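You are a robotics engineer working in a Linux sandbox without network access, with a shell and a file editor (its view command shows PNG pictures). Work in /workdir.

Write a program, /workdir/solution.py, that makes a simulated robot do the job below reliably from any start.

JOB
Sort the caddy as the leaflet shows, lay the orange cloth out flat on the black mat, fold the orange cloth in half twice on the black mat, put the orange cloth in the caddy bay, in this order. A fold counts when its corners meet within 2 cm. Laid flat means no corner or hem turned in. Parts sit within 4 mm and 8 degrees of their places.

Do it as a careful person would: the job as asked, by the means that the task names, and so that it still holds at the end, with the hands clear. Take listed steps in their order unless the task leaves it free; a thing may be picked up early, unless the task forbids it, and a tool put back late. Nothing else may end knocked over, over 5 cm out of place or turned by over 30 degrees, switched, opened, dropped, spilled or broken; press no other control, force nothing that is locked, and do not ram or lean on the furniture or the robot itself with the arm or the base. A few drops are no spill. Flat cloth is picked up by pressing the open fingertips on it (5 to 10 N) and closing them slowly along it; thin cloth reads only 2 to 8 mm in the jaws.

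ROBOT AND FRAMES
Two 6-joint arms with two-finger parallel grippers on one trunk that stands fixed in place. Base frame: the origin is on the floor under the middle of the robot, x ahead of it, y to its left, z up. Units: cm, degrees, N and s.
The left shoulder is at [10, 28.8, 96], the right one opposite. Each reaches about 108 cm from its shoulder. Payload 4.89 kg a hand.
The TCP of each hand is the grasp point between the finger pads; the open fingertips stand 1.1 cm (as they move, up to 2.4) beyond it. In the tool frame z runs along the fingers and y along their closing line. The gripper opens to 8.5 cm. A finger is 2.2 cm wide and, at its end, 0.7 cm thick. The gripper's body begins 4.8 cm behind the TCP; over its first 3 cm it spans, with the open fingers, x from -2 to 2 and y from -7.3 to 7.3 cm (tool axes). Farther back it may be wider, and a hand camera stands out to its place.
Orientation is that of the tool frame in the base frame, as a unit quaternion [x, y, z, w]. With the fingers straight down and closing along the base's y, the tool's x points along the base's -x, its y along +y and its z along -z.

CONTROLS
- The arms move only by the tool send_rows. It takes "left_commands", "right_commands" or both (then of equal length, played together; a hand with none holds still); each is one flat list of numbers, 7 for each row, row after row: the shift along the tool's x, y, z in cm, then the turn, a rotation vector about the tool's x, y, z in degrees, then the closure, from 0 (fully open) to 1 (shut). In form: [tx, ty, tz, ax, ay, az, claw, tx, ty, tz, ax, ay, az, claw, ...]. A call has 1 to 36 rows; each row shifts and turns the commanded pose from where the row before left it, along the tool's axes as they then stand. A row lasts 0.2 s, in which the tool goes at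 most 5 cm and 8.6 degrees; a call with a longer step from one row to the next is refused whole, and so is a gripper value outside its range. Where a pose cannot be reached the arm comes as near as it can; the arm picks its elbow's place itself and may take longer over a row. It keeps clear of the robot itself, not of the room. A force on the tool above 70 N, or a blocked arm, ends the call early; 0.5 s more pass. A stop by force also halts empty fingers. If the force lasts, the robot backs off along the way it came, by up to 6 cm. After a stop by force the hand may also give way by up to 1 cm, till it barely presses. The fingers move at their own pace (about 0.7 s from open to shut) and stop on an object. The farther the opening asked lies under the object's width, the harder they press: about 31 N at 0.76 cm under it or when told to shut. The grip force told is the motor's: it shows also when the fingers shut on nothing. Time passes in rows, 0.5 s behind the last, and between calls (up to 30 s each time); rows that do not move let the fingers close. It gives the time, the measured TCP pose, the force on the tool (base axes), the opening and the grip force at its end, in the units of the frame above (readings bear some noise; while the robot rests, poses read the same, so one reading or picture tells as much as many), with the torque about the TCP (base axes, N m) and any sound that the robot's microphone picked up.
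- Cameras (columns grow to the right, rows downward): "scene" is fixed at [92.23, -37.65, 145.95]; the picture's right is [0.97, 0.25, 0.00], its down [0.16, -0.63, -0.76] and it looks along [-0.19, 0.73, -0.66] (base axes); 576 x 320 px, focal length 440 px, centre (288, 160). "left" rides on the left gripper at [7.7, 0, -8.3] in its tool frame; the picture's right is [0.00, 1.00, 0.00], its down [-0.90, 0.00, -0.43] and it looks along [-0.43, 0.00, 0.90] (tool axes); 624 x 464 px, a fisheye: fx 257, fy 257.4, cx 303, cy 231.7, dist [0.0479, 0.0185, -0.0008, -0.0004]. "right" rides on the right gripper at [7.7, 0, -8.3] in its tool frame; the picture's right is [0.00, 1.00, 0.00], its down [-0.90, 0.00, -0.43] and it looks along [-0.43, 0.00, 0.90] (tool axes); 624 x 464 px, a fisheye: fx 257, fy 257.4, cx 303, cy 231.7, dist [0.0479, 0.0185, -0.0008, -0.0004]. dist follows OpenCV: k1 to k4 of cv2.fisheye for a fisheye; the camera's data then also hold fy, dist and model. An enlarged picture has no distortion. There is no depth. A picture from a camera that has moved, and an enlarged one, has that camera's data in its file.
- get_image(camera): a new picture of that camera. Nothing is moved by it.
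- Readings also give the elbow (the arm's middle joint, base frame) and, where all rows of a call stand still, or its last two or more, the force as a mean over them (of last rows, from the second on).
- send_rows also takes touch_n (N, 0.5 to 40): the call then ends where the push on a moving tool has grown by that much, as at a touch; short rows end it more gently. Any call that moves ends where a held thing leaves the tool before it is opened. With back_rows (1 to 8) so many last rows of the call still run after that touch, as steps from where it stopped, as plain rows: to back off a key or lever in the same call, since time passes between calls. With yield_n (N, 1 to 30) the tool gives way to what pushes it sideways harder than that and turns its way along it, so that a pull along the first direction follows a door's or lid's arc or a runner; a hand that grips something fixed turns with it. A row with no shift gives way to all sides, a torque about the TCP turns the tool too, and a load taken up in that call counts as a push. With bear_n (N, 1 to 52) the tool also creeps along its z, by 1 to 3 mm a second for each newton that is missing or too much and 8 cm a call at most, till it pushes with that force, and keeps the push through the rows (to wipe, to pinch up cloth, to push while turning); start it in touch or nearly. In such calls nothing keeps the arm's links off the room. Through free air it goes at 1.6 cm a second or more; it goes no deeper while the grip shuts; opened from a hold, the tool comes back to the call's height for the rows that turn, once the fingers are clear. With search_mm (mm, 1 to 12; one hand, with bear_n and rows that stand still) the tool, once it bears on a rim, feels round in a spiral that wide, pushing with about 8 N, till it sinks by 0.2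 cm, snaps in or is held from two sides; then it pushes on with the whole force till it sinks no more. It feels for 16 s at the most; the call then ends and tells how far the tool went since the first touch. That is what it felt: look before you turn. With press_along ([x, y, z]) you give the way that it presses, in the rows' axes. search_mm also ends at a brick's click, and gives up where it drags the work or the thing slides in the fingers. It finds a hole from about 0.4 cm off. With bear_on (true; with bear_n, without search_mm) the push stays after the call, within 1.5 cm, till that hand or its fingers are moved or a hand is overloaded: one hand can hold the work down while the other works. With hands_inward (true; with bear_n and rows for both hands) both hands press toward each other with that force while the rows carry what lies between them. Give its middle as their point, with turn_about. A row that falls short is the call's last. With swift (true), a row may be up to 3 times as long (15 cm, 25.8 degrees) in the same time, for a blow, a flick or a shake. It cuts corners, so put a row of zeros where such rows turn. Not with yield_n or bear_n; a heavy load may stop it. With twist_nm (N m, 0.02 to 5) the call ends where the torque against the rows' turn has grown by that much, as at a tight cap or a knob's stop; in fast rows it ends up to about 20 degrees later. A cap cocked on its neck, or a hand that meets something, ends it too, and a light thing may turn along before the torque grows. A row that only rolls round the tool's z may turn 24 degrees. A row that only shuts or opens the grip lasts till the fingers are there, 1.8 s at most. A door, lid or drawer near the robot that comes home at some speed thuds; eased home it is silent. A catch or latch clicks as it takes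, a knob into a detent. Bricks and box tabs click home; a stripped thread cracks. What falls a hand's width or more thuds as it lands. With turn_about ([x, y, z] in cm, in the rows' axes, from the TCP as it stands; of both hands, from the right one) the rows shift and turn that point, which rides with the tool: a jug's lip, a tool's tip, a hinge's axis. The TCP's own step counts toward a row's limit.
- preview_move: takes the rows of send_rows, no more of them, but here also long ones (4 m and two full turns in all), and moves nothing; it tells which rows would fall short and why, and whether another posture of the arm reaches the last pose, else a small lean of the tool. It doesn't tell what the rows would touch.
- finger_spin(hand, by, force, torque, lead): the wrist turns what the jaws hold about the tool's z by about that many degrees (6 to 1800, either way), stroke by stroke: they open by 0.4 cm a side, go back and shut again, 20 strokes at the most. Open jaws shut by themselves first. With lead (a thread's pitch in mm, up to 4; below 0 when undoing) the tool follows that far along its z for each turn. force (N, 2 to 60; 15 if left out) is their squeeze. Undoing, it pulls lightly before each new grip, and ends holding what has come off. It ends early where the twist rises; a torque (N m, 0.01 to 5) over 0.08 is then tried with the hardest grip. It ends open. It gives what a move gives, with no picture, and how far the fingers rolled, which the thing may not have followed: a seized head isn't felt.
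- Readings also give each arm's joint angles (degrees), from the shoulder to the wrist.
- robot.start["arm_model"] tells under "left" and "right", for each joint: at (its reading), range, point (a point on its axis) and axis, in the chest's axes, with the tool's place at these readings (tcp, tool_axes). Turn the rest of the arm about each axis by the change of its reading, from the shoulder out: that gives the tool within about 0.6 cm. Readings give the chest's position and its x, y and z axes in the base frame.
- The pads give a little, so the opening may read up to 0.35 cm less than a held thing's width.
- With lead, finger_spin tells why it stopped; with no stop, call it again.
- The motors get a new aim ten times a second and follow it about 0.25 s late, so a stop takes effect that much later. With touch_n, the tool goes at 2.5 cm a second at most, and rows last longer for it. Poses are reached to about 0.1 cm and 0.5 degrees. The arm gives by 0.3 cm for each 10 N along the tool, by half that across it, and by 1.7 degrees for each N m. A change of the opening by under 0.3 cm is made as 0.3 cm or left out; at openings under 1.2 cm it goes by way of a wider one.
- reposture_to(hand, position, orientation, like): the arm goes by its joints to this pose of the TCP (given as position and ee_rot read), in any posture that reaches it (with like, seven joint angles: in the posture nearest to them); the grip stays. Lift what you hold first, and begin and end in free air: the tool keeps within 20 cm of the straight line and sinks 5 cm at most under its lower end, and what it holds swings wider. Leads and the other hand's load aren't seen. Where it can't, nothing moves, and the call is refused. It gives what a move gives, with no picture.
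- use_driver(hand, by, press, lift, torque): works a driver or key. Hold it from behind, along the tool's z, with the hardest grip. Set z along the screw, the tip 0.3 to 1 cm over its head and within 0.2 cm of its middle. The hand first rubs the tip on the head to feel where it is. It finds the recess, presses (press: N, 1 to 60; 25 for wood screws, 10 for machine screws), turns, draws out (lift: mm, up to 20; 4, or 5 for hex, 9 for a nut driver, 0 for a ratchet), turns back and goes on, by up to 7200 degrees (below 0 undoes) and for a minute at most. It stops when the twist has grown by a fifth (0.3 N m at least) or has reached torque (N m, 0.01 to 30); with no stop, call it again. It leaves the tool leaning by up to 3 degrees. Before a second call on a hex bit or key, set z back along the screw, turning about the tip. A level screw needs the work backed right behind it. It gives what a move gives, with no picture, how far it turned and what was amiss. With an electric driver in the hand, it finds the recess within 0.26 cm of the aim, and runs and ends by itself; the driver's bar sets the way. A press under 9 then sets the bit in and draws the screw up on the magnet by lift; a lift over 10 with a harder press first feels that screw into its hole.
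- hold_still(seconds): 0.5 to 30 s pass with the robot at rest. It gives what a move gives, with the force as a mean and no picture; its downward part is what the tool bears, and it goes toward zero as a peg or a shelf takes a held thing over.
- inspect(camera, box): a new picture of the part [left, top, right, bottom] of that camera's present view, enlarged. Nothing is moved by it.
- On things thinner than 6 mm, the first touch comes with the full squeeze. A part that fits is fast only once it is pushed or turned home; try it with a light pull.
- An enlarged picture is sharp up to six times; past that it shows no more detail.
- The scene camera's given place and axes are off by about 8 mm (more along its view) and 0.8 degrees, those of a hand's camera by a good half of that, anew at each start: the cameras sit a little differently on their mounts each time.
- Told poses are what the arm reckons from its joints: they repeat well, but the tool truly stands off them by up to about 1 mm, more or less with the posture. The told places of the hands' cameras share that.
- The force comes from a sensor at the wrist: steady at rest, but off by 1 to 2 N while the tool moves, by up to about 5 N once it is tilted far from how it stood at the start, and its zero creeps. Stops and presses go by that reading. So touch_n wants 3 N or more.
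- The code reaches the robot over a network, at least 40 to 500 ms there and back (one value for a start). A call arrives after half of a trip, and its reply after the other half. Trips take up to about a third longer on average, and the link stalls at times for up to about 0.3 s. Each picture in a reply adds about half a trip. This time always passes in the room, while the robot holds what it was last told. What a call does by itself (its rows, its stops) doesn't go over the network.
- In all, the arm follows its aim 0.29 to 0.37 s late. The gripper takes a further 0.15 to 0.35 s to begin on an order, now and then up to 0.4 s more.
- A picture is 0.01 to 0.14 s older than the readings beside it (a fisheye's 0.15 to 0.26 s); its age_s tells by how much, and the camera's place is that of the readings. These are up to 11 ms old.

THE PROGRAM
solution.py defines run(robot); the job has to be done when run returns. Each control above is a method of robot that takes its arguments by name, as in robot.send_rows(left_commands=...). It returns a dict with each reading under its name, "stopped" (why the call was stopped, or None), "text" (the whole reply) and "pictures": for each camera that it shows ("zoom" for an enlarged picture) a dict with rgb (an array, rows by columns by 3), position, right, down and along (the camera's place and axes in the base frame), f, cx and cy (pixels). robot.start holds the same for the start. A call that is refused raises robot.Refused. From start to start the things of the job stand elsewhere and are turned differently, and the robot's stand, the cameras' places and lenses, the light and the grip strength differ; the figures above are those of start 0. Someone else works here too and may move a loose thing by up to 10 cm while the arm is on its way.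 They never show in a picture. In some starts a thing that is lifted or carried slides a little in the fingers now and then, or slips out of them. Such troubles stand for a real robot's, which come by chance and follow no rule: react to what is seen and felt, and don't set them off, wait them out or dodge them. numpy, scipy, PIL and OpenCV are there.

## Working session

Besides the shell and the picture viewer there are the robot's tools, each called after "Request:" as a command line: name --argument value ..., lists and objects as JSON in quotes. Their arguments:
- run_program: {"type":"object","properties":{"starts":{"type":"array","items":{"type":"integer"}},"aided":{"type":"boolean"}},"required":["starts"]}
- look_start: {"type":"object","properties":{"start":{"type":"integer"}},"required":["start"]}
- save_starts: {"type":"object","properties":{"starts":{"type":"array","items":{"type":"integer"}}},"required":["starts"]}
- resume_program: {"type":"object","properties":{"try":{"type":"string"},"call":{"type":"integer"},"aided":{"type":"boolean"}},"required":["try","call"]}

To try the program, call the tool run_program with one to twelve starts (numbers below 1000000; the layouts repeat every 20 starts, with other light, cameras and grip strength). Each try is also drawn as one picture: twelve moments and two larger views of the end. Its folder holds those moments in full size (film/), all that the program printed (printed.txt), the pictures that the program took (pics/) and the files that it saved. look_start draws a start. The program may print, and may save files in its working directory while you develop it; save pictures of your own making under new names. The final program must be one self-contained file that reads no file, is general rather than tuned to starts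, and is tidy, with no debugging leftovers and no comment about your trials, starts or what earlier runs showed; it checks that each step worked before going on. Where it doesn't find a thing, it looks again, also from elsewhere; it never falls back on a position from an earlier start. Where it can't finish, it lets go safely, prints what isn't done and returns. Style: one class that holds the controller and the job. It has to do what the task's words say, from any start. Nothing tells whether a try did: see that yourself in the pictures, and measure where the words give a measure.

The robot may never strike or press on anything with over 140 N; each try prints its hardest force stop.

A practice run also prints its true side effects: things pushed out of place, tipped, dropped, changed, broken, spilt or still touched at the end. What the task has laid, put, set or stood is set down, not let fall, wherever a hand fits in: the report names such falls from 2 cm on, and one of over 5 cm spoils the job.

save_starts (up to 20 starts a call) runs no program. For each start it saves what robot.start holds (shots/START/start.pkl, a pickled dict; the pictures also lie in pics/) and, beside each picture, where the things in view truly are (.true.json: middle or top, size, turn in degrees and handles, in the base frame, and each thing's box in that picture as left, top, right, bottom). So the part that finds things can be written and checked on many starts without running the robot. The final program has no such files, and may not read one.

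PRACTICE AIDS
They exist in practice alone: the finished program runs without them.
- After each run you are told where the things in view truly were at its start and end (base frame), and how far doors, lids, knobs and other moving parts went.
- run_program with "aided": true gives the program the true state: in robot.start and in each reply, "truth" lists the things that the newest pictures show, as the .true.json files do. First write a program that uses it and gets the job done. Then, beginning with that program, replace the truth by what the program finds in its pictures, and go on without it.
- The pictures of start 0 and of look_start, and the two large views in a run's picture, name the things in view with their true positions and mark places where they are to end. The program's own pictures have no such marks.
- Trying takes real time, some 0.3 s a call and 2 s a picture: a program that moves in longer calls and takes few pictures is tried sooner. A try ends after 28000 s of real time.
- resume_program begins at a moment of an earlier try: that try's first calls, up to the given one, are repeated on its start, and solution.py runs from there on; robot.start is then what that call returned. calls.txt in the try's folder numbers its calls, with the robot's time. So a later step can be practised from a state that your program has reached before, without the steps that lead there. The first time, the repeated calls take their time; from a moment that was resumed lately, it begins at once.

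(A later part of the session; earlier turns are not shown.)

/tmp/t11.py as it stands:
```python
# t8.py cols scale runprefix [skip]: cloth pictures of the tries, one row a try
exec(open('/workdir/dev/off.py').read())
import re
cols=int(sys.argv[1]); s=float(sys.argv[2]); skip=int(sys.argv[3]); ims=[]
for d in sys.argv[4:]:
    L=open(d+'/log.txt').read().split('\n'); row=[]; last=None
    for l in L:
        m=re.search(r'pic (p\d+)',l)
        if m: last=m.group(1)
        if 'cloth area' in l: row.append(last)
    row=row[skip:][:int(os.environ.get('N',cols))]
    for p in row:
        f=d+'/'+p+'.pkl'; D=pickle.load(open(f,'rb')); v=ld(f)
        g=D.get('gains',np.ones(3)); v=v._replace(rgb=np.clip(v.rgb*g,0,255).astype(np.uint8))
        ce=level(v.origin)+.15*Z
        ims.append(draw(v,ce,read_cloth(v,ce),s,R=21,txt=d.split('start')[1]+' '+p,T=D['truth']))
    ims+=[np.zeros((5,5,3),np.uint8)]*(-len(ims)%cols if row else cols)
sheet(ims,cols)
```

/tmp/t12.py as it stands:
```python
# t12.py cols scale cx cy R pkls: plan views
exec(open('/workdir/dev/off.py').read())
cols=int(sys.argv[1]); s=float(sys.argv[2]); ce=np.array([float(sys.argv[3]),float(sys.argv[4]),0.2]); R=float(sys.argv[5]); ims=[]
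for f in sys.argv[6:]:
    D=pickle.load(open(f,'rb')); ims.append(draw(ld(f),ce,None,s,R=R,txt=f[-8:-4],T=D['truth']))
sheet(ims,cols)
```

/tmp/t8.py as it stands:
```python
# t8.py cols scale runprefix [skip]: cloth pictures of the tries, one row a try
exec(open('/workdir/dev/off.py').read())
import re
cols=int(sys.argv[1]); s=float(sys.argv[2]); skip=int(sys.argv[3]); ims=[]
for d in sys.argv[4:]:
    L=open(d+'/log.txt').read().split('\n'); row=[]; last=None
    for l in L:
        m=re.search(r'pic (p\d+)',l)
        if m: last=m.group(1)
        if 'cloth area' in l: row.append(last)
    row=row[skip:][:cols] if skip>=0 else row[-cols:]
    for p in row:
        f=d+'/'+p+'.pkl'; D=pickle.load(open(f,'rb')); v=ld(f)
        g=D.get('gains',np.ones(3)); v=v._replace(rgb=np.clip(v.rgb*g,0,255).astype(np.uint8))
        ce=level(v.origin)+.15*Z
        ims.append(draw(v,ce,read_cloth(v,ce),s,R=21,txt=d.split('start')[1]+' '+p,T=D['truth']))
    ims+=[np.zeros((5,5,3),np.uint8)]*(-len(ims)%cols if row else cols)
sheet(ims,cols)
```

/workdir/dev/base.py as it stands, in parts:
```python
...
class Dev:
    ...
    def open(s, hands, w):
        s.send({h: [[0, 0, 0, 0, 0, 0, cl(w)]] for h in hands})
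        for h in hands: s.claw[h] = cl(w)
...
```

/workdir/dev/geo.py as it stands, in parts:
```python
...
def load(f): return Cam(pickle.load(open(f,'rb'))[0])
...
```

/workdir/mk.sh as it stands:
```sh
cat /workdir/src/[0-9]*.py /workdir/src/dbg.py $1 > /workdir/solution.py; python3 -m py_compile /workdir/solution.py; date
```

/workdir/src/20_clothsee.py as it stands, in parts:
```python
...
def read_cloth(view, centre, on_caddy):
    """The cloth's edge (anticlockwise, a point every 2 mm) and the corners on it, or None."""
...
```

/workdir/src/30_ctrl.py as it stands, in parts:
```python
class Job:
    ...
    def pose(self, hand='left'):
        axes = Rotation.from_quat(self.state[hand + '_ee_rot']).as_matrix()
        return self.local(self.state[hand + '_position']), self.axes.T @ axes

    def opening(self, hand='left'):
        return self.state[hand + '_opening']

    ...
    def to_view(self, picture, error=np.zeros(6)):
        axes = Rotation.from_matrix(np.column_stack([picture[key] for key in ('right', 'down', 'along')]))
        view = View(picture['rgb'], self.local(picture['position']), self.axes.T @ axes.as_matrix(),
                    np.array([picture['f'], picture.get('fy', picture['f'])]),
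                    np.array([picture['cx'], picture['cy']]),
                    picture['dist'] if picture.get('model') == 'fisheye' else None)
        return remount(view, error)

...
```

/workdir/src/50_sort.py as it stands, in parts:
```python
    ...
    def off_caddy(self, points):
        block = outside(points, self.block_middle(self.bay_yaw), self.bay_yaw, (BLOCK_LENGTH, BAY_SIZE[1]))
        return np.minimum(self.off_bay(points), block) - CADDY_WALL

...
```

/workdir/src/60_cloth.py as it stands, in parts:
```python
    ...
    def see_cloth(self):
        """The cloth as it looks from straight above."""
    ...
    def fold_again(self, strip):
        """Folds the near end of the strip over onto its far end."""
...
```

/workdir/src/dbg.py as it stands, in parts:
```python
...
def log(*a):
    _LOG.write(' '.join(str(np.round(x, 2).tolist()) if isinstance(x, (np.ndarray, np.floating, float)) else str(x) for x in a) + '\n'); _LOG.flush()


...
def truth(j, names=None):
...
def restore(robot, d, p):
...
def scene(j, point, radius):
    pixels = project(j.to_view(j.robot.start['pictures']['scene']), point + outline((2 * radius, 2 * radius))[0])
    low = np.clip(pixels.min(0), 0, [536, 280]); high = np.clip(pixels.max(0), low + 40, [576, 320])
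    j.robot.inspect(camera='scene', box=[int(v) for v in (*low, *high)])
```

View /workdir/v/m.png

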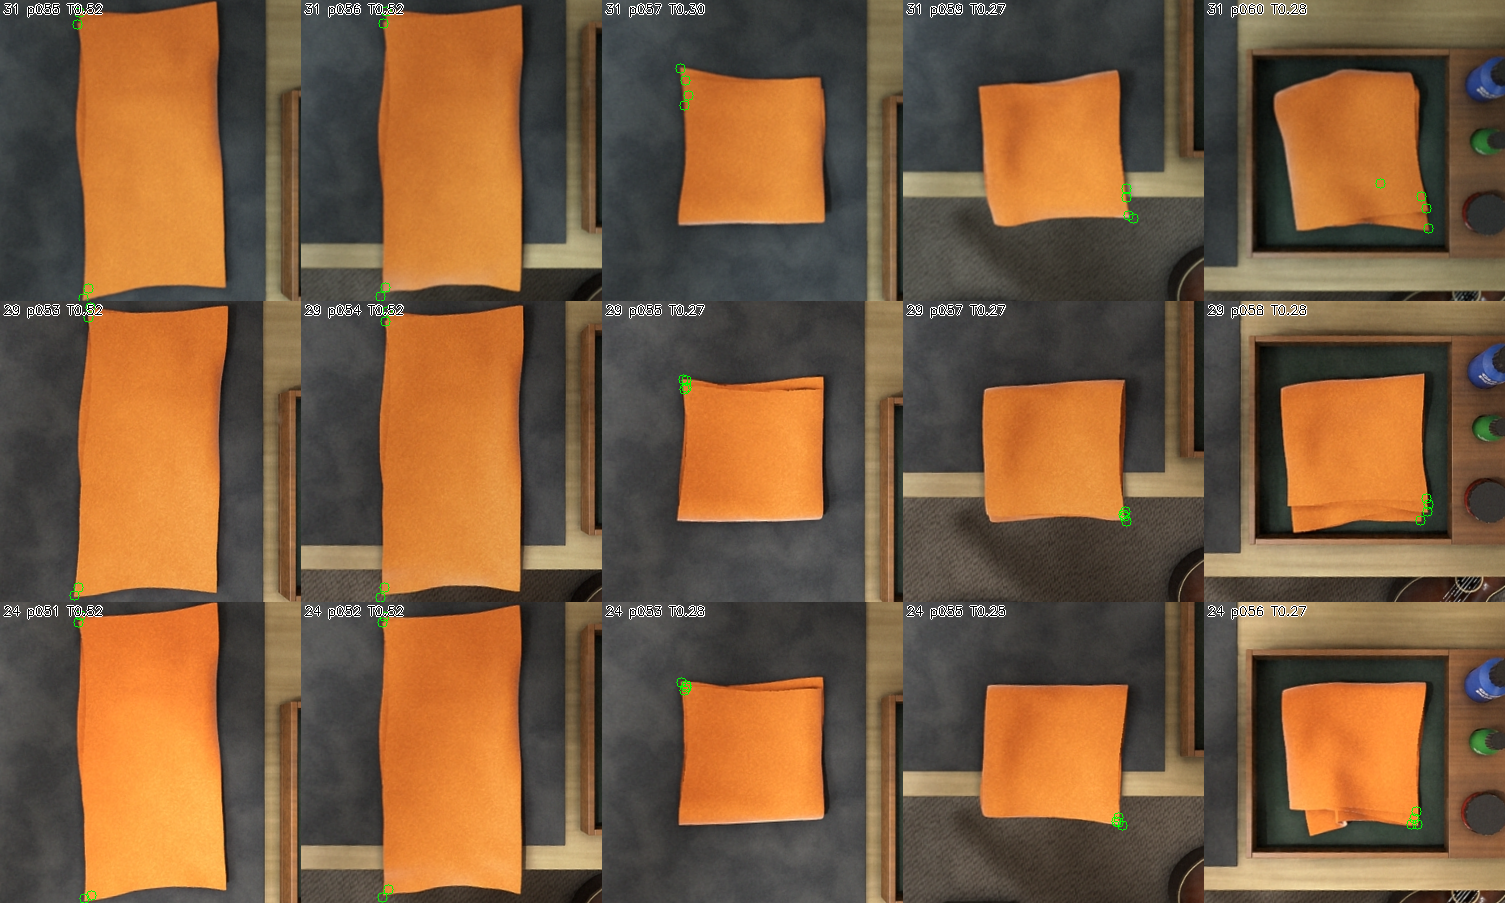

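View /workdir/v/a.png

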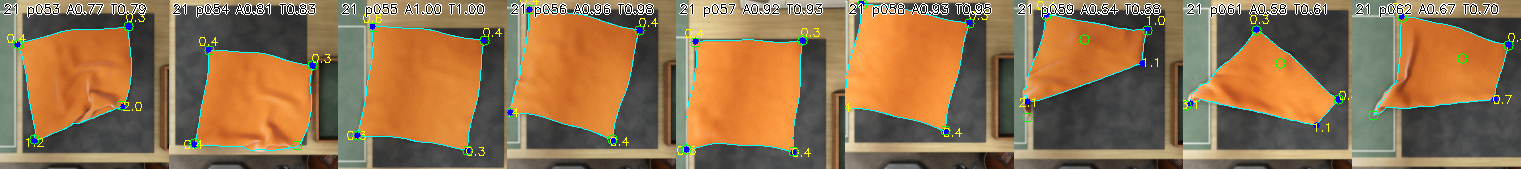

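```bash
cd /workdir && grep -A60 "^sweep" runs/039_start21/log.txt | grep -v "pic p" | cut -c1-190 | sed -n 5,32p; python3 /tmp/t12.py 4 8 0 0 23 runs/039_start21/p05{5,6,7,8}.pkl; cp v/m.png v/a.png; N=40 python3 /tmp/t11.py 10 3.6 12 runs/039_start21
```

```text
     true cloth [[-11.5, -17.2, 0.2], [14.3, -17.8, 0.2], [18.0, 2.3, -0.0], [-7.8, 6.1, 0.3]] 0.83 3.1
     cloth area 0.81 [3.42, -6.62, 0.15] corners [14.5, -17.7]:1.7 [17.9, 2.4]:0.3 [-8.0, 6.4]:0.3 [-11.6, -17.3]:0.4 t 469.6 wall 7611
pull 3 [-8.05, 6.43, 0.15] 11.22
     true cloth [[-20.2, -9.6, 0.2], [7.3, -13.2, 0.2], [11.5, 14.2, 0.2], [-16.2, 17.5, 0.2]] 1.0 1.1
     cloth area 1.0 [-4.07, 2.89, 0.15] corners [7.3, -13.2]:0.3 [11.4, 14.5]:0.4 [-16.4, 17.8]:0.2 [-20.2, -9.5]:0.3 t 485.2 wall 7666
centre 1
     true cloth [[-20.7, -8.5, 0.2], [5.2, -15.3, 0.2], [11.8, 12.0, 0.2], [-15.5, 17.2, 0.2]] 0.98 1.5
     cloth area 0.96 [-4.33, 2.2, 0.15] corners [5.1, -15.2]:0.3 [11.7, 12.3]:0.3 [-15.8, 17.5]:0.4 [-20.6, -8.3]:0.4 t 500.1 wall 7705
pull 2 [11.75, 12.3, 0.15] 5.4
     true cloth [[-18.4, -10.3, 0.3], [8.4, -10.8, 0.2], [10.8, 16.8, 0.2], [-16.0, 16.5, 0.2]] 0.93 0.9
     cloth area 0.92 [-3.82, 3.71, 0.15] corners [8.4, -10.8]:0.4 [10.6, 16.9]:0.3 [-16.2, 16.8]:0.4 [-18.4, -10.3]:0.5 t 520.0 wall 7762
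pull 1 [8.42, -10.82, 0.15] 4.54
     true cloth [[-19.7, -9.1, 0.2], [6.4, -14.6, 0.2], [12.4, 12.2, 0.2], [-14.3, 16.9, 0.2]] 0.95 1.3
     cloth area 0.93 [-3.86, 2.09, 0.15] corners [6.4, -14.6]:0.5 [12.3, 12.5]:0.3 [-14.6, 17.3]:0.4 [-19.6, -8.8]:0.3 t 535.3 wall 7801
hang [6.4, -14.63, 0.15] [12.26, 12.5, 0.15] 1.0
  pinch ('right', [4.9, -13.2, 3.0], 0.28) ('left', [10.4, 11.7, 3.1], 0.24)
  #323 STOP stopped in row 18 (right hand): the held thing left the tool; the comm
     true cloth [[-17.8, -9.6, -0.0], [-3.5, 9.9, 0.2], [12.1, 12.1, 0.2], [-13.0, 16.0, 0.2]] 0.58 2.8
     cloth area 0.54 [-4.68, 6.04, 0.15] corners [10.8, 4.2]:1.0 [12.1, 12.8]:1.0 [-13.2, 16.4]:0.3 [-17.9, -5.5]:2.1 t 595.3 wall 8062
pull 1 [10.82, 4.19, 0.15] 9.4
     true cloth [[-24.0, -6.4, 0.2], [-0.6, 4.0, 1.5], [13.9, -5.2, 0.2], [-6.5, 12.3, 0.2]] 0.61 2.6
     cloth area 0.58 [-3.81, -1.09, 0.15] corners [8.3, -11.3]:1.1 [13.9, -4.9]:0.3 [-6.6, 12.7]:0.3 [-23.1, -5.9]:3.1 t 615.9 wall 8127
pull 3 [-6.58, 12.67, 0.15] 6.69
     true cloth [[-23.5, -7.2, 0.2], [-1.2, 7.2, 0.4], [10.4, 10.4, 0.2], [-16.2, 17.4, 0.2]] 0.7 3.0
     cloth area 0.67 [-6.0, 5.25, 0.15] corners [6.6, -2.9]:0.7 [10.3, 10.7]:0.3 [-16.5, 17.8]:0.5 t 632.1 wall 8174
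pull 2 [10.27, 10.7, 0.15] 7.49
     true cloth [[-18.1, -9.1, 0.2], [0.4, 10.1, 0.2], [10.3, 16.2, 0.2], [-16.1, 16.9, 0.3]] 0.71 2.9
     cloth area 0.67 [-5.15, 6.96, 0.15] corners [8.7, 1.3]:0.5 [10.1, 16.4]:0.4 [-16.5, 17.4]:0.4 t 652.3 wall 8231
```

View /workdir/v/a.png

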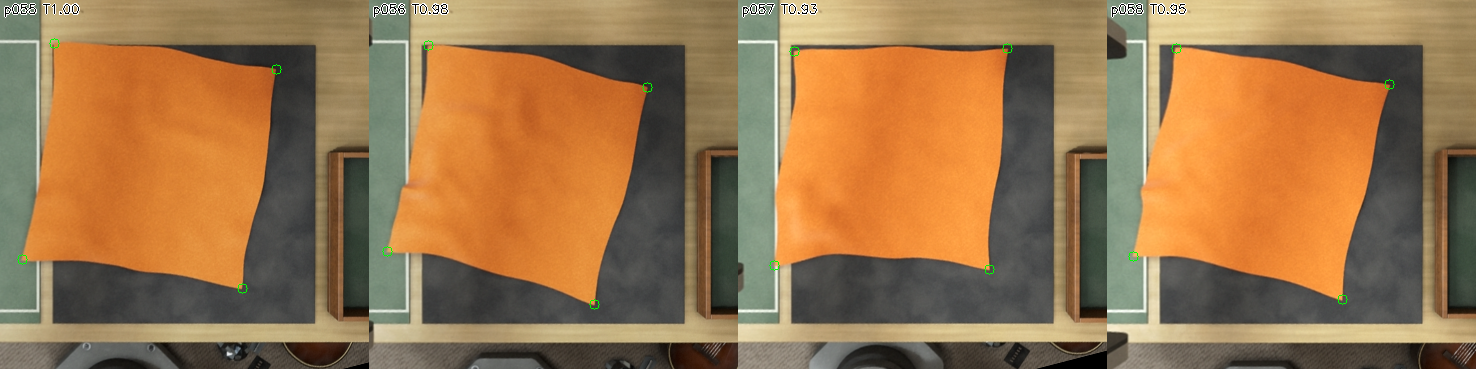

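View /workdir/v/m.png

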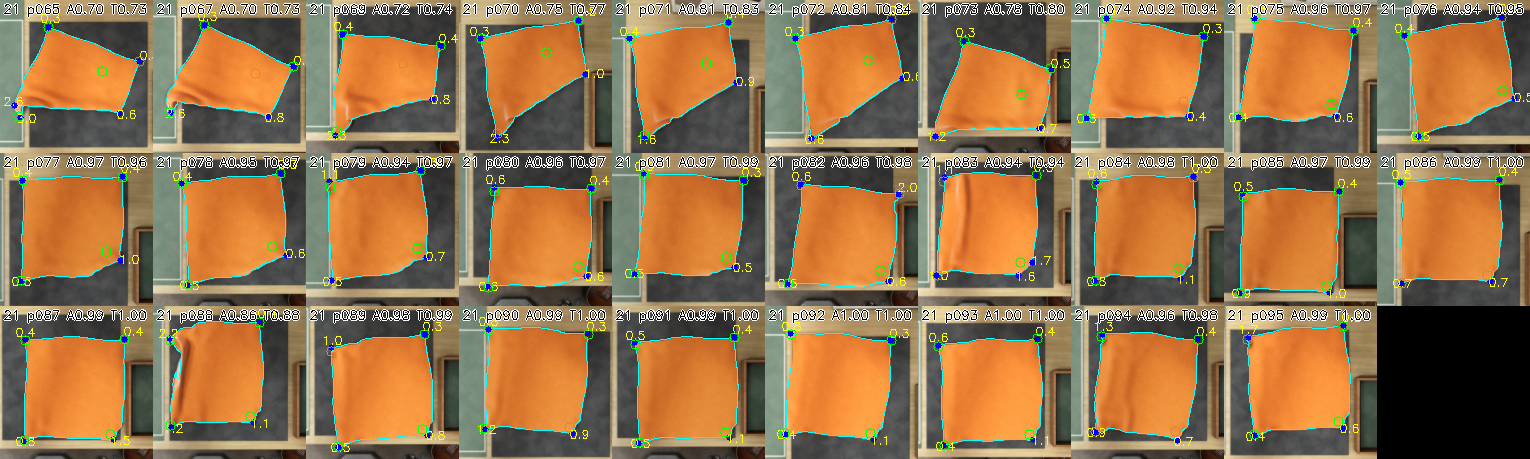

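```bash
cd /workdir && grep -n "pic p05[4-9]" runs/039_start31/log.txt; grep -n "pic p05[2-9]" runs/039_start29/log.txt; cat > /tmp/run6.py <<'E'


def snap(j, tag):
    scene(j, np.array([4, -14, 0]), 11); log('snap', tag, j.opening(), j.pose()[0], j.state['left_contact_force']); truth(j, ['cloth'])
    scene(j, np.array([4, -8, 0]), 18); truth(j, ['cloth'])


def run(robot):
    try:
        j = restore(robot, '039_start31', 'p056')
        D = _pk.load(open('/workdir/runs/039_start31/p056.pkl', 'rb'))
        view = j.to_view(D['pic'], j.mount_error); view = view._replace(rgb=np.clip(view.rgb * j.gains, 0, 255).astype(np.uint8))
        strip = read_cloth(view, np.array([5, -8, .15]), lambda p: j.off_caddy(p) < 1)
        move = j.move
        def spy_move(*way, **k):
            r = move(*way, **k); snap(j, len(way)); return r
        j.move = spy_move
        j.overhang = lambda box, by: strip
        D = _pk.load(open('/workdir/runs/039_start31/p055.pkl', 'rb'))
        view = j.to_view(D['pic'], j.mount_error); view = view._replace(rgb=np.clip(view.rgb * j.gains, 0, 255).astype(np.uint8))
        j.fold_again(read_cloth(view, np.array([5, -2, .15]), lambda p: j.off_caddy(p) < 1))
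        j.move = move
        j.see_cloth()
    except Exception:
        log(_tb.format_exc()[-600:])
E
sh mk.sh /tmp/run6.py
```

```text
223:  #306 pic p054 left
229:  #323 pic p055 left
234:  #331 pic p056 left
240:  #343 pic p057 left
244:  #346 pic p058 left
246:  #355 pic p059 left
215:  #285 pic p052 left
221:  #302 pic p053 left
226:  #310 pic p054 left
232:  #322 pic p055 left
236:  #325 pic p056 left
238:  #334 pic p057 left
244:  #353 pic p058 left
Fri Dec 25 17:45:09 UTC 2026
```

```bash
cd /workdir; ls; ls src; wc -l src/*; cat src/60_cloth.py
```

```text
__pycache__
dev
fin.py
mk.sh
pics
runs
shots
solution.py
src
start0
v
00_head.py
10_geom.py
20_clothsee.py
30_ctrl.py
40_survey.py
50_sort.py
60_cloth.py
dbg.py
   58 src/00_head.py
  237 src/10_geom.py
  112 src/20_clothsee.py
  178 src/30_ctrl.py
   50 src/40_survey.py
  234 src/50_sort.py
  361 src/60_cloth.py
   54 src/dbg.py
 1284 total

    # ------------------------------------------------------------ handling cloth

    def see_cloth(self):
        """The cloth as it looks from straight above."""
        def on_caddy(places):
            return self.off_caddy(places) < 1

        guesses = [self.cloth_place, level(self.bay) + 18 * Y, 0 * Z, -25 * X, level(self.bay), 50 * X + 10 * Y]
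        for point in (guess for guess in guesses if guess is not None):
            for _ in range(3):
                view = self.look_down(point, 42, 25, pitch=-8)
                cloth = read_cloth(view, self.foot_at(point)[2] * Z + point + 0.15 * Z, on_caddy)
                if cloth is None:
                    break
                self.cloth_place = level(cloth.middle)
                if np.abs(level(cloth.edge) - point).max() < 22:
                    truth(self, ['cloth'])
                    log('     cloth area', cloth.area / CLOTH_SIDE ** 2, cloth.middle, 'corners', *['%s:%.1f' % (c.place[:2].round(1).tolist(), c.flaw) for c in cloth.corners], 't', self.state['time_s'], 'wall', int(_tm.time()) % 10000)
                    return cloth
                point = self.cloth_place
        raise RuntimeError('the orange cloth was not found')

    def reach_over(self, hand, tip, yaw, opening=0.0):
        """The most upright pose, swung along yaw, that has the fingertips at tip."""
        for pitch in range(0, 41, 4) if hand == 'right' else (0, 10, -10, 20, -20):
            axes = attitude(yaw, pitch)
            position = tcp_over(tip, axes, opening)
            if self.joints(hand, position, axes) is not None:
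                return position, axes
        raise RuntimeError('the cloth is out of reach')

    def set_on(self, spots, opening):
        """Sets the fingertips on the spots {hand: (place, yaw)}."""
        for hand, (place, yaw) in sorted(spots.items()):
            self.travel(*self.reach_over(hand, self.foot_at(place) + 1.8 * Z, yaw, opening), opening, hand, height=10)
        for hand in spots:
            self.touch_down(3, hand)

    def pinch(self, spots, width=5.0):
        """Pinches the cloth up at the spots; True if each hand then holds some."""
        for force in (7, 9):
            self.set_on(spots, width)
            self.grip(*[width] * 4, hands=spots, bear_n=force)
            self.grip(*np.arange(width - 0.7, 1.5, -0.7), 0, 0, hands=spots, bear_n=force)
            self.grip(0, hands=spots)
            self.shift(0.8 * Z, spots, step=0.4)
            self.grip(0, hands=spots)
            log('  pinch', *[(h, self.pose(h)[0].round(1).tolist(), self.opening(h)) for h in spots])
            spots = {hand: spot for hand, spot in spots.items() if self.opening(hand) < 0.12}
            if not spots:
                return True
        return False

    def carry(self, ways, step=2.0):
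        """Takes the shut fingertips through the ways {hand: [(tip, yaw)]}."""
        return self.move_hands({hand: [self.reach_over(hand, *stop) for stop in way] for hand, way in ways.items()},
                               step=step)

    def let_go(self, hands, opening):
        self.grip(opening, hands=hands)
        self.shift(5 * Z, hands, step=1.5)
        if 'right' in hands:
            self.park()

    def slide(self, spot, yaw, way, opening=0.0, force=4):
        """Presses on a spot of the cloth and slides it through the way [(place, turn)]."""
        half_turn = way[-1][1] / 2
        self.set_on({'left': (spot, wrap(yaw + half_turn - 90, 180) + 90 - half_turn)}, opening)
        self.grip(*[opening] * 3, bear_n=force)
        position, axes = self.pose()
        self.move(*((position + level(place - spot), spin(turn) @ axes) for place, turn in way),
                  step=1.3, turn=5, bear_n=force)
        self.shift(5 * Z, step=1.5)

    # ------------------------------------------------------------ laying the cloth out

    def drag(self, corner, places):
        """Draws the cloth by a corner through the places; what trails behind is pulled smooth."""
        spot = press_spot(corner)
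        tail, turn, way = spot + TRAIL * corner.inward, 0.0, []
        for start, end in zip([spot, *places], places):
            for point in np.linspace(start, end, 12):
                tail = point + TRAIL * unit(tail - point)
            turn += wrap(heading(tail - end) - heading(corner.inward) - turn)
            way.append((end, turn))
        self.slide(spot, heading(corner.inward), way)
        self.cloth_place = end + (CLOTH_SIDE / np.sqrt(2) - PRESS_INSET) * unit(tail - end)

    def fetch(self, cloth):
        """Draws the cloth toward the mat by its foremost far corner, only a little way if that is crumpled."""
        corner = max(cloth.corners, key=lambda corner: corner.place[1] - corner.place[0] / 2)
        log('flank' if corner.flaw > 2.4 else 'sweep', corner.place)
        way = SWEEP[SWEEP[:, 0] < corner.place[0] - 3]
        self.drag(corner, way if corner.flaw < 2.4 and len(way) else [press_spot(corner) - 10 * X])

    def smooth(self, cloth, pulls):
        """Pulls the corner that promises most; pulls counts those made toward each station."""
        def merit(corner, station):
            stroke = STATIONS[station] - press_spot(corner)
            outward = -stroke @ corner.inward
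            facing = -corner.inward @ unit(STATIONS[station] - STATIONS.mean(0))
            if facing < 0.5 or outward < max(2, 0.3 * span(stroke)):
                return -np.inf
            return min(outward, 12) - 2.5 * corner.flaw - 4 * pulls[station]

        options = [option for option in itertools.product(cloth.corners, range(4)) if merit(*option) > -np.inf]
        if not options:
            return False
        corner, station = max(options, key=lambda option: merit(*option))
        log('pull', station, corner.place, merit(corner, station))
        self.drag(corner, STATIONS[[station]])
        pulls[station] += 1
        return True

    def hang_out(self, near, far):
        """Hangs the cloth by a side hem, so that what is turned in falls out, and lays it down again."""
        along, side = unit(far.place - near.place), -np.sign(near.inward[0])
        inset = 1.7 * side * np.cross(Z, along)
        log('hang', near.place, far.place, side)
        spots = {'right': (level(near.place + inset + 1.2 * along), heading(along)),
                 'left': (level(far.place + inset - 1.2 * along), heading(along))}
        if self.pinch(spots):
            half = span(spots['left'][0] - spots['right'][0]) / 2 * Y
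            self.cloth_place = SQUARE.mean(0)
            for stops in (((5, 15), (-6, 29), (-20, 29)), ((-16, 25), (-2, 20), (6, 10), (10, 4), (11.5, 0.6))):
                self.carry({hand: [(self.cloth_place + end + side * x * X + z * Z, 90) for x, z in stops]
                            for hand, end in (('right', -half), ('left', half))}, step=1.7)
            for hand in HANDS:
                self.touch_down(2, hand)
            self.grip(0, 0, *np.linspace(1.5, 5, 6), 5, 5, hands=HANDS, bear_n=5)
        self.let_go(HANDS, 5)

    def shake_out(self, cloth):
        """Lifts the cloth by its best corner till it hangs free, and lays it trailing on the mat."""
        corner = min(cloth.corners, key=lambda corner: corner.flaw)
        tip, yaw = level(corner.place + 2.5 * corner.inward), wrap(heading(corner.inward) - 90, 180) + 90
        log('shake out')
        if self.pinch({'left': (tip, yaw)}):
            self.carry({'left': [(tip + 15 * Z, yaw), (tip / 2 + 39 * Z, yaw), (14 * X + 12 * Y + 39 * Z, 135)]})
            self.carry({'left': [(np.array(stop), 135) for stop in ((12, 11, 34), (0, 0, 20), (-14, -12, 1))]})
            self.cloth_place = 0 * Z
        self.let_go(['left'], 5)

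    def centre(self, square):
        """Draws the flat cloth toward its place by the corner that can lead the way."""
        strokes = SQUARE - [press_spot(corner) for corner in square]
        index = np.argmax([span(stroke) - stroke @ corner.inward for corner, stroke in zip(square, strokes)])
        log('centre', index)
        self.drag(square[index], SQUARE[[index]])

    def lay_flat(self, cloth):
        """Works on the cloth till it lies flat and square on the mat; returns it and its corners."""
        pulls, best, stalled = np.zeros(4), 0, 0
        for _ in range(VAR.get('tries', 40)):
            square = find_square(cloth)
            stalled = 0 if square or cloth.area > 1.03 * best else stalled + 1
            best = max(best, cloth.area)
            hem = find_side_hem(cloth) if stalled > 2 else None
            if square and is_centred(cloth, square):
                return cloth, square
            if square:
                self.centre(square)
            elif hem and (hem[0].place[1] > -12 or abs(hem[0].place[0]) > 18):
                log('bring', hem[0].place)
                self.drag(hem[0], SQUARE[[int(hem[0].inward[0] < 0)]])
            elif hem:
                self.hang_out(*hem)
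                pulls, best = 0 * pulls, 0
            elif self.off_caddy(cloth.middle) < 0 or stalled > 6:
                self.shake_out(cloth)
                pulls, best = 0 * pulls, 0
            elif cloth.middle[0] > MAT_SIZE[0] / 2 or not self.smooth(cloth, pulls):
                self.fetch(cloth)
            cloth = self.see_cloth()
        raise RuntimeError('the cloth would not lie flat')

    # ------------------------------------------------------------ folding

    def fold_once(self, cloth, square):
        """Lifts the cloth along its middle, so that its halves hang together, and lays it over."""
        spots = {}
        for hand, (a, b) in (('right', square[:2]), ('left', square[2:])):
            middle, inward = (a.place + b.place) / 2, np.cross(Z, unit(b.place - a.place))
            nearest = cloth.edge[span(cloth.edge - middle).argmin()]
            spots[hand] = (level(middle + ((nearest - middle) @ inward + 1.2) * inward),
                           wrap(heading(inward) - 90, 180) + 90)
        if self.pinch(spots):
            across = np.cross(unit(spots['left'][0] - spots['right'][0]), Z)
            for stops in (((0, 15), (-7, 17), (-15, 14.5)), ((-11, 11.5), (1, 10.2), (5.5, 6.5), (9, 3), (11, 0.6))):
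                self.carry({hand: [(place + side * across + height * Z, yaw) for side, height in stops]
                            for hand, (place, yaw) in spots.items()}, step=1.7)
                log('  fold 1', self.opening('right'), self.opening('left'))
        self.let_go(HANDS, 3)

    def edge_pose(self, tip, pitch, opening=0.0, yaw=0.0):
        """The pose that points away from the robot, pitched down, with the lower fingertip at tip."""
        axes = attitude(yaw, 0, 90 - pitch)
        return tip + axes[:, 1] * opening / 2 - axes[:, 2] * finger_length(opening), axes, opening

    def overhang(self, box, by):
        """Turns the folded cloth square and slides it till its back end overhangs the table.

        Returns the cloth as it then lies, or None if that did not work.
        """
        inset = min(box.length / 2 + 1, 11)
        spot = box.middle + (inset - box.length / 2) * box.along
        goal = np.array([np.clip(spot[0], -6, 6), self.table_edge - by + inset, 0])
        turn = wrap(90 - heading(box.along))
        self.slide(spot, -turn, [(spot, turn / 2), (spot, turn), (goal, turn)], 7, force=5)
        self.cloth_place = goal + (box.length / 2 - inset) * Y
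        cloth = self.see_cloth()
        moved = fit_box(cloth)
        out = self.table_edge - (moved.middle + (moved.length / 2 - box.length) * moved.along)[1]
        log('overhang', out, *moved)
        return cloth if abs(out - by) < 1 and abs(moved.length - box.length) < 1.5 and moved.along[1] > 0.98 else None

    def take_overhang(self, x):
        """Scoops up the end that stands out over the table's edge and grips all its layers.

        Returns where the fingertips then are, or None if they are empty.
        """
        edge = np.array([x, self.table_edge, 0])
        self.travel(*self.edge_pose(edge - 4 * Y + 16 * Z, 90, 5))
        self.move(self.edge_pose(edge - 7 * Y + 9 * Z, 18, 5),
                  *(self.edge_pose(edge - out * Y - 3.8 * Z, 18, 5) for out in (5.25, 0.25)))
        tip = edge - 0.55 * Y
        self.move(self.edge_pose(tip, 18, 5), step=1)
        self.move(*(self.edge_pose(tip, 18, opening) for opening in (4, 3, 2, 0)))
        self.grip(0)
        log('  edge grip', self.opening(), self.state['left_contact_force'])
        if self.opening() > 0.12:
            return tip
        self.release_edge(tip, 18, 3)
        return None

    def release_edge(self, tip, pitch, opening, yaw=0.0):
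        """Opens the fingers and draws them back off the cloth's end."""
        position, axes, _ = self.edge_pose(tip, pitch, opening, yaw)
        if pitch > 90:
            position = self.pose()[0] + 0.3 * Z
        self.move((position, axes, opening))
        self.grip(opening)
        position = position - 5 * axes[:, 2]
        self.move((position, axes), (position + 10 * Z, axes), step=1.5)

    def fold_again(self, strip):
        """Folds the near end of the strip over onto its far end."""
        box = fit_box(strip)
        ends = np.array([[(box_corner(strip, box, side, end) - box.middle) @ box.along for end in (-1, 1)]
                         for side in (-1, 1)])
        length, skew = ends[0, 1] - ends[0, 0], ends[1].sum() - ends[0].sum()
        log('strip', *box, ends)
        strip = self.overhang(box, 2.2)
        if strip is None:
            return
        box = fit_box(strip)
        near = level(box_corner(strip, box, -1, 1)) - length * box.along
        tip = self.take_overhang(near[0] + 5.5)
        if tip is None:
            return
        stroke = (length - 2 * (tip - near) @ box.along + np.clip(skew / 3, -0.5, 0.5)) * box.along
        arc = ((0.08, 4.1, 35), (0.25, 8.1, 60), (0.5, 9.6, 85), (0.75, 7.1, 110), (0.92, 3.9, 125), (1, 1.7, 135))
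        self.move(*(self.edge_pose(tip + share * stroke + height * Z, pitch) for share, height, pitch in arc),
                  step=1.5)
        log('  fold 2', self.opening())
        self.release_edge(tip + stroke, 135, 2)
        self.cloth_place, self.open_end = box.middle + length / 4 * box.along, box.along

    def stow(self, packet):
        """Lifts the folded cloth by its open end, so that no layer can shift, and lays it into the bay."""
        self.view_caddy()
        box = fit_box(packet)
        length = box.length
        packet = self.overhang(box._replace(along=-np.sign(box.along @ self.open_end) * box.along), 3.0)
        self.open_end = -Y
        if packet is None:
            return
        box = fit_box(packet)
        aside = 2.5
        tip = self.take_overhang(box.middle[0] + aside)
        if tip is None:
            return
        hanging = (box.middle - tip) @ box.along + box.length / 2
        yaw = wrap(self.bay_yaw, 90)
        along = spin(yaw) @ Y
        far = level(self.bay) + BAY_FLOOR * Z + spin(yaw) @ [aside, length / 2 + 0.2, 0]
        height = hanging + CADDY_TOP + 2
        lift = ((0, 3.8, 30), (3.5, 9.8, 55), (9.5, height - 0.7, 80), (12, height, 90))
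        self.move(*(self.edge_pose(tip + ahead * Y + up * Z, pitch) for ahead, up, pitch in lift), step=1.5)
        self.move(self.edge_pose(level(far) + height * Z, 90, yaw=yaw), step=1.5)
        log('  over bay', self.opening(), hanging)
        arc = ((90, 0.8, 90), (75, 0.1, 85), (55, 0, 72), (35, 0, 60), (18, 0, 50), (6, 0, 40))
        for slope, slack, pitch in arc:
            tip = far + (hanging + slack) * (np.sin(np.radians(slope)) * Z - np.cos(np.radians(slope)) * along)
            self.move(self.edge_pose(tip, pitch, yaw=yaw), step=1.2)
        self.release_edge(tip, pitch, 3, yaw)
        self.cloth_place = level(self.bay)

    # ------------------------------------------------------------ the job

    def sort_caddy(self):
        for part in PARTS:
            self.sort_part(part)
            truth(self)
        for part in PARTS[:-1]:
            if not self.is_seated(part):
                log('UNSEATED', part.name)
                self.sort_part(part)
        self.steps_done = 1

    def fold_and_stow(self):
        """Takes the cloth from the state that it is seen in to the next, till it lies in the bay."""
        folds = 0
        for _ in range(12):
            cloth = self.see_cloth()
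            in_bay = self.off_bay(cloth.middle) < 0
            log('state', folds, *fit_box(cloth))
            if folds == 2 and is_folded(cloth, CLOTH_SIDE / 2, 1.5 if in_bay else 1):
                self.steps_done = 3
                if self.off_bay(cloth.edge).max() < 0:
                    return
                if in_bay:
                    self.slide(level(cloth.middle), 90, [(level(self.bay), 0)], 7, force=5)
                else:
                    self.stow(cloth)
            elif folds and is_folded(cloth, CLOTH_SIDE):
                self.fold_again(cloth)
                folds = 2
            else:
                self.steps_done = 1
                cloth, square = self.lay_flat(cloth)
                self.steps_done = 2
                self.fold_once(cloth, square)
                folds = 1
        raise RuntimeError('the cloth could not be folded and stowed')

    def withdraw(self):
        """Sets down whatever the hands still hold and lifts them clear."""
        for hand in HANDS:
            if self.asked[hand] == 0 and self.opening(hand) > 0.12:
                self.touch_down(self.pose(hand)[0][2] - 2.5, hand)
        for hand in HANDS:
            self.grip(min(self.opening(hand) + 2, FULL_OPENING), hands=[hand])
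            position, axes = self.pose(hand)
            if position[2] < 20:
                position = position - 5 * axes[:, 2]
                self.move((position, axes), (position + 12 * Z, axes), hand=hand, step=1.5)

    def run(self):
        try:
            self.survey()
            self.sort_caddy()
            self.fold_and_stow()
        except (RuntimeError, self.robot.Refused) as trouble:
            log(_tb.format_exc()[-400:])
            print('Stopped: %s. Not done: %s.' % (trouble, ', '.join(STEPS[self.steps_done:])))
            self.withdraw()
        else:
            log('DONE')
            print('The caddy is sorted, and the folded cloth lies in its bay.')
```

```bash
cd /workdir; cat /tmp/run6.py; cat mk.sh; cat src/dbg.py 2>/dev/null || cat dbg.py; cat /tmp/sum.py; cat /tmp/f1.py
```

```text
def snap(j, tag):
    scene(j, np.array([4, -14, 0]), 11); log('snap', tag, j.opening(), j.pose()[0], j.state['left_contact_force']); truth(j, ['cloth'])
    scene(j, np.array([4, -8, 0]), 18); truth(j, ['cloth'])


def run(robot):
    try:
        j = restore(robot, '039_start31', 'p056')
        D = _pk.load(open('/workdir/runs/039_start31/p056.pkl', 'rb'))
        view = j.to_view(D['pic'], j.mount_error); view = view._replace(rgb=np.clip(view.rgb * j.gains, 0, 255).astype(np.uint8))
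        strip = read_cloth(view, np.array([5, -8, .15]), lambda p: j.off_caddy(p) < 1)
        move = j.move
        def spy_move(*way, **k):
            r = move(*way, **k); snap(j, len(way)); return r
        j.move = spy_move
        j.overhang = lambda box, by: strip
        D = _pk.load(open('/workdir/runs/039_start31/p055.pkl', 'rb'))
        view = j.to_view(D['pic'], j.mount_error); view = view._replace(rgb=np.clip(view.rgb * j.gains, 0, 255).astype(np.uint8))
        j.fold_again(read_cloth(view, np.array([5, -2, .15]), lambda p: j.off_caddy(p) < 1))
        j.move = move
        j.see_cloth()
    except Exception:
        log(_tb.format_exc()[-600:])
cat /workdir/src/[0-9]*.py /workdir/src/dbg.py $1 > /workdir/solution.py; python3 -m py_compile /workdir/solution.py; date


import pickle as _pk, time as _tm, traceback as _tb
_LOG = open('log.txt', 'w')
def log(*a):
    _LOG.write(' '.join(str(np.round(x, 2).tolist()) if isinstance(x, (np.ndarray, np.floating, float)) else str(x) for x in a) + '\n'); _LOG.flush()


class _Spy:
    def __init__(s, r):
        s._r = r; s.start = r.start; s.n = 0; s.calls = 0; s.truth = None; s.job = None; s.Refused = r.Refused
    def __getattr__(s, name):
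        f = getattr(s._r, name)
        def call(**k):
            r = f(**k); s.calls += 1
            if name in ('inspect', 'get_image'):
                s.truth = r.get('truth'); s.n += 1
                p = r['pictures']['zoom' if name == 'inspect' else k['camera']]
                j = s.job
                _pk.dump(dict(pic=p, truth=s.truth, cam=k['camera'], frame=(j.origin, j.axes), err=j.mount_error, gains=j.gains,
                              state={a: b for a, b in j.state.items() if a not in ('pictures', 'arm_model')}), open('p%03d.pkl' % s.n, 'wb'))
                log('  #%d pic p%03d' % (s.calls, s.n), k['camera'])
            elif r.get('stopped') and 'as much as was asked' not in r['stopped']:
                log('  #%d STOP' % s.calls, r['stopped'][:70])
            return r
        return call


def truth(j, names=None):
    T = j.robot.truth
    for t in (T.get('things', []) if isinstance(T, dict) else T or []):
        if 'tilt' in t and (names is None or t['name'].split()[0] in names):
            log('     true', t['name'].split()[0], j.local(t['centre']), t['yaw'], t['tilt'])
        if t['name'] == 'orange cloth' and names and 'cloth' in names:
            log('     true cloth', j.local(t['own_corners']).round(1), t['lies_open'], round(t['top_z'] - 74.2, 1))


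VAR = {}


def restore(robot, d, p):
    spy = _Spy(robot); spy.start = _pk.load(open('/workdir/shots/%d/start.pkl' % (int(d.split('start')[1]) % 20), 'rb'))
    j = Job(spy); spy.job = j; D = _pk.load(open('/workdir/runs/%s/%s.pkl' % (d, p), 'rb'))
    j.origin, j.axes = D['frame']; j.mount_error = D['err']; j.gains = D['gains']
    j.state = robot.start if 'left_position' in robot.start else D['state']
    j.asked = {hand: j.opening(hand) for hand in HANDS}
    j.table_edge = -20.0; j.bay = np.array([28, -6, 2.4]); j.bay_yaw = 0.0
    return j


def scene(j, point, radius):
    pixels = project(j.to_view(j.robot.start['pictures']['scene']), point + outline((2 * radius, 2 * radius))[0])
    low = np.clip(pixels.min(0), 0, [536, 280]); high = np.clip(pixels.max(0), low + 40, [576, 320])
    j.robot.inspect(camera='scene', box=[int(v) for v in (*low, *high)])
import sys,re,numpy as np,itertools
for d in sys.argv[1:]:
    out=[]; mis=''
    for l in open(d+'/log.txt'):
        l=l.strip(); w=l.split()
        if l.startswith('pinch'): out.append('P'+'/'.join(re.findall(r', ([\d.]+)\)',l)))
        elif l.startswith('true cloth'):
            c=np.array(eval(l[11:l.index(']]')+2])); D=[np.linalg.norm(a-b) for a,b in itertools.combinations(c,2)]; D.sort()
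            mis='(m%.1f)'%D[-1] if D[-1]<12 else '(m%.1f)'%D[1] if D[1]<8 else ''
        elif l.startswith('cloth area'): out.append('| A'+w[2]+mis); mis=''
        elif l.startswith('down'):
            if float(w[3])>0.35 or w[1:3]!=['-0.06','0']: out.append('down%s,%s:%s'%tuple(w[1:4]))
        elif l.startswith('pull'): out.append('pull'+w[1])
        elif l.startswith('centre'): out.append('c'+w[1])
        elif l.startswith(('flank','hang','bring')): out.append(w[0])
        elif l.startswith('sweep'): out.append('sweep')
        elif l.startswith('edge grip'): out.append('E'+w[2])
        elif l.startswith('overhang'): out.append('o'+w[1])
        elif l.startswith('fold '):
            if min(map(float,w[2:]))<.12: out.append(l)
        elif l.startswith('state'):
            if w[1]!='0': out.append('[%sx%s b%s]'%tuple(w[-3:]))
        elif re.match(r'(yellow|blue|white|green|red|pink|purple) ',l): out.append(w[0][0])
        elif 'pic p' in l or l.startswith(('true','File','^','~','j.','Trace','strip','self.','raise','hole','part','grip','held','carried','seated','bay again','frame','square','over bay','snap','hung')) or not l: pass
        else: out.append(l[:90])
    print(d.split('start')[1]+':',' '.join(out))
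# per try: bottom-minus-top corner offsets after fold 1, spread after fold 2 and at the end
import sys,numpy as np
for d in sys.argv[1:]:
    L=[l.strip() for l in open(d+'/log.txt')]; T=[(i,np.array(eval(l[11:l.index(']]')+2]))) for i,l in enumerate(L) if l.startswith('true cloth')]
    f=[i for i,l in enumerate(L) if l.startswith('fold 1')]
    if not f: continue
    before=[c for i,c in T if i<f[-1]][-1]; after=[c for i,c in T if i>f[-1]]
    m=before.mean(0); o=sorted(range(4),key=lambda k:(before[k,1]>m[1],before[k,0]>m[0]))  # nl nr fl fr
    s=d.split('start')[1].rjust(4)+' '
    for n,c in enumerate(after):
        c=c[o]
        if np.linalg.norm(c[0]-c[2])>10:
            if n==0: s+='near %s far %s '%((c[1]-c[0])[:2].round(1).tolist(),(c[3]-c[2])[:2].round(1).tolist())
        else: s+='| '+' '.join('%.1f,%.1f'%tuple((c[k]-c[2])[:2]) for k in (3,0,1))+' (%.1f) '%max(np.linalg.norm(a-b) for a in c for b in c)
    print(s)
```

Request:
resume_program --try "039_start31" --call 331 --aided true

```text
start 31: the program ran to its end; ended at 654 s after 26 calls; force stops 0; side effects: none; picture: runs/040_start31/film.png
truly, at the start (base frame, cm): blue guitar polish bottle middle [83.8, 27.0, 79.1], turned -45.0 degrees; yellow fretboard oil bottle middle [88.5, 22.3, 78.6], turned -45.0 degrees; green string cleaner bottle middle [77.4, 25.2, 78.1], turned -45.0 degrees; white nut lubricant bottle middle [86.8, 15.9, 77.6], turned -45.0 degrees; red wax pot middle [75.7, 18.9, 76.5], turned -45.0 degrees; purple coarse fret eraser middle [80.4, 14.2, 76.7], turned -45.0 degrees; pink fine fret eraser middle [82.1, 20.6, 76.7], turned -45.0 degrees; orange cloth middle [96.6, 35.7, 75.6], its own corners [[96.6, 45.8, 74.1], [87.1,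 35.0, 74.1], [99.2, 26.5, 74.1], [108.1, 36.4, 74.2]], 32% lying open; black mat top [66.5, 44.6, 74.2], turned -45.0 degrees; caddy bay top [82.1, 20.6, 74.7], turned -45.0 degrees; care kit caddy middle [86.3, 16.3, 75.3], turned -45.0 degrees
truly, at the end (base frame, cm): blue guitar polish bottle middle [95.6, 16.3, 79.1], turned -46.0 degrees; yellow fretboard oil bottle middle [100.0, 12.0, 78.6], turned -45.0 degrees; green string cleaner bottle middle [91.8, 12.4, 78.1], turned -45.0 degrees; white nut lubricant bottle middle [96.7, 8.6, 77.6], turned -45.0 degrees; red wax pot middle [87.0, 7.7, 76.5], turned -45.0 degrees; purple coarse fret eraser middle [93.7, 5.6, 76.7], turned -45.0 degrees; pink fine fret eraser middle [90.5, 2.5, 76.7], turned -45.0 degrees; orange cloth middle [69.3, 40.6, 74.8], its own corners [[69.7, 51.2, 74.3], [69.3, 50.0, 75.0], [69.3, 49.4, 74.3], [68.3, 48.9, 74.5]], 28% lying open; black mat top [66.5, 44.6, 74.2], turned -45.0 degrees; caddy bay top [82.1, 20.6, 74.7], turned -45.0 degrees
```

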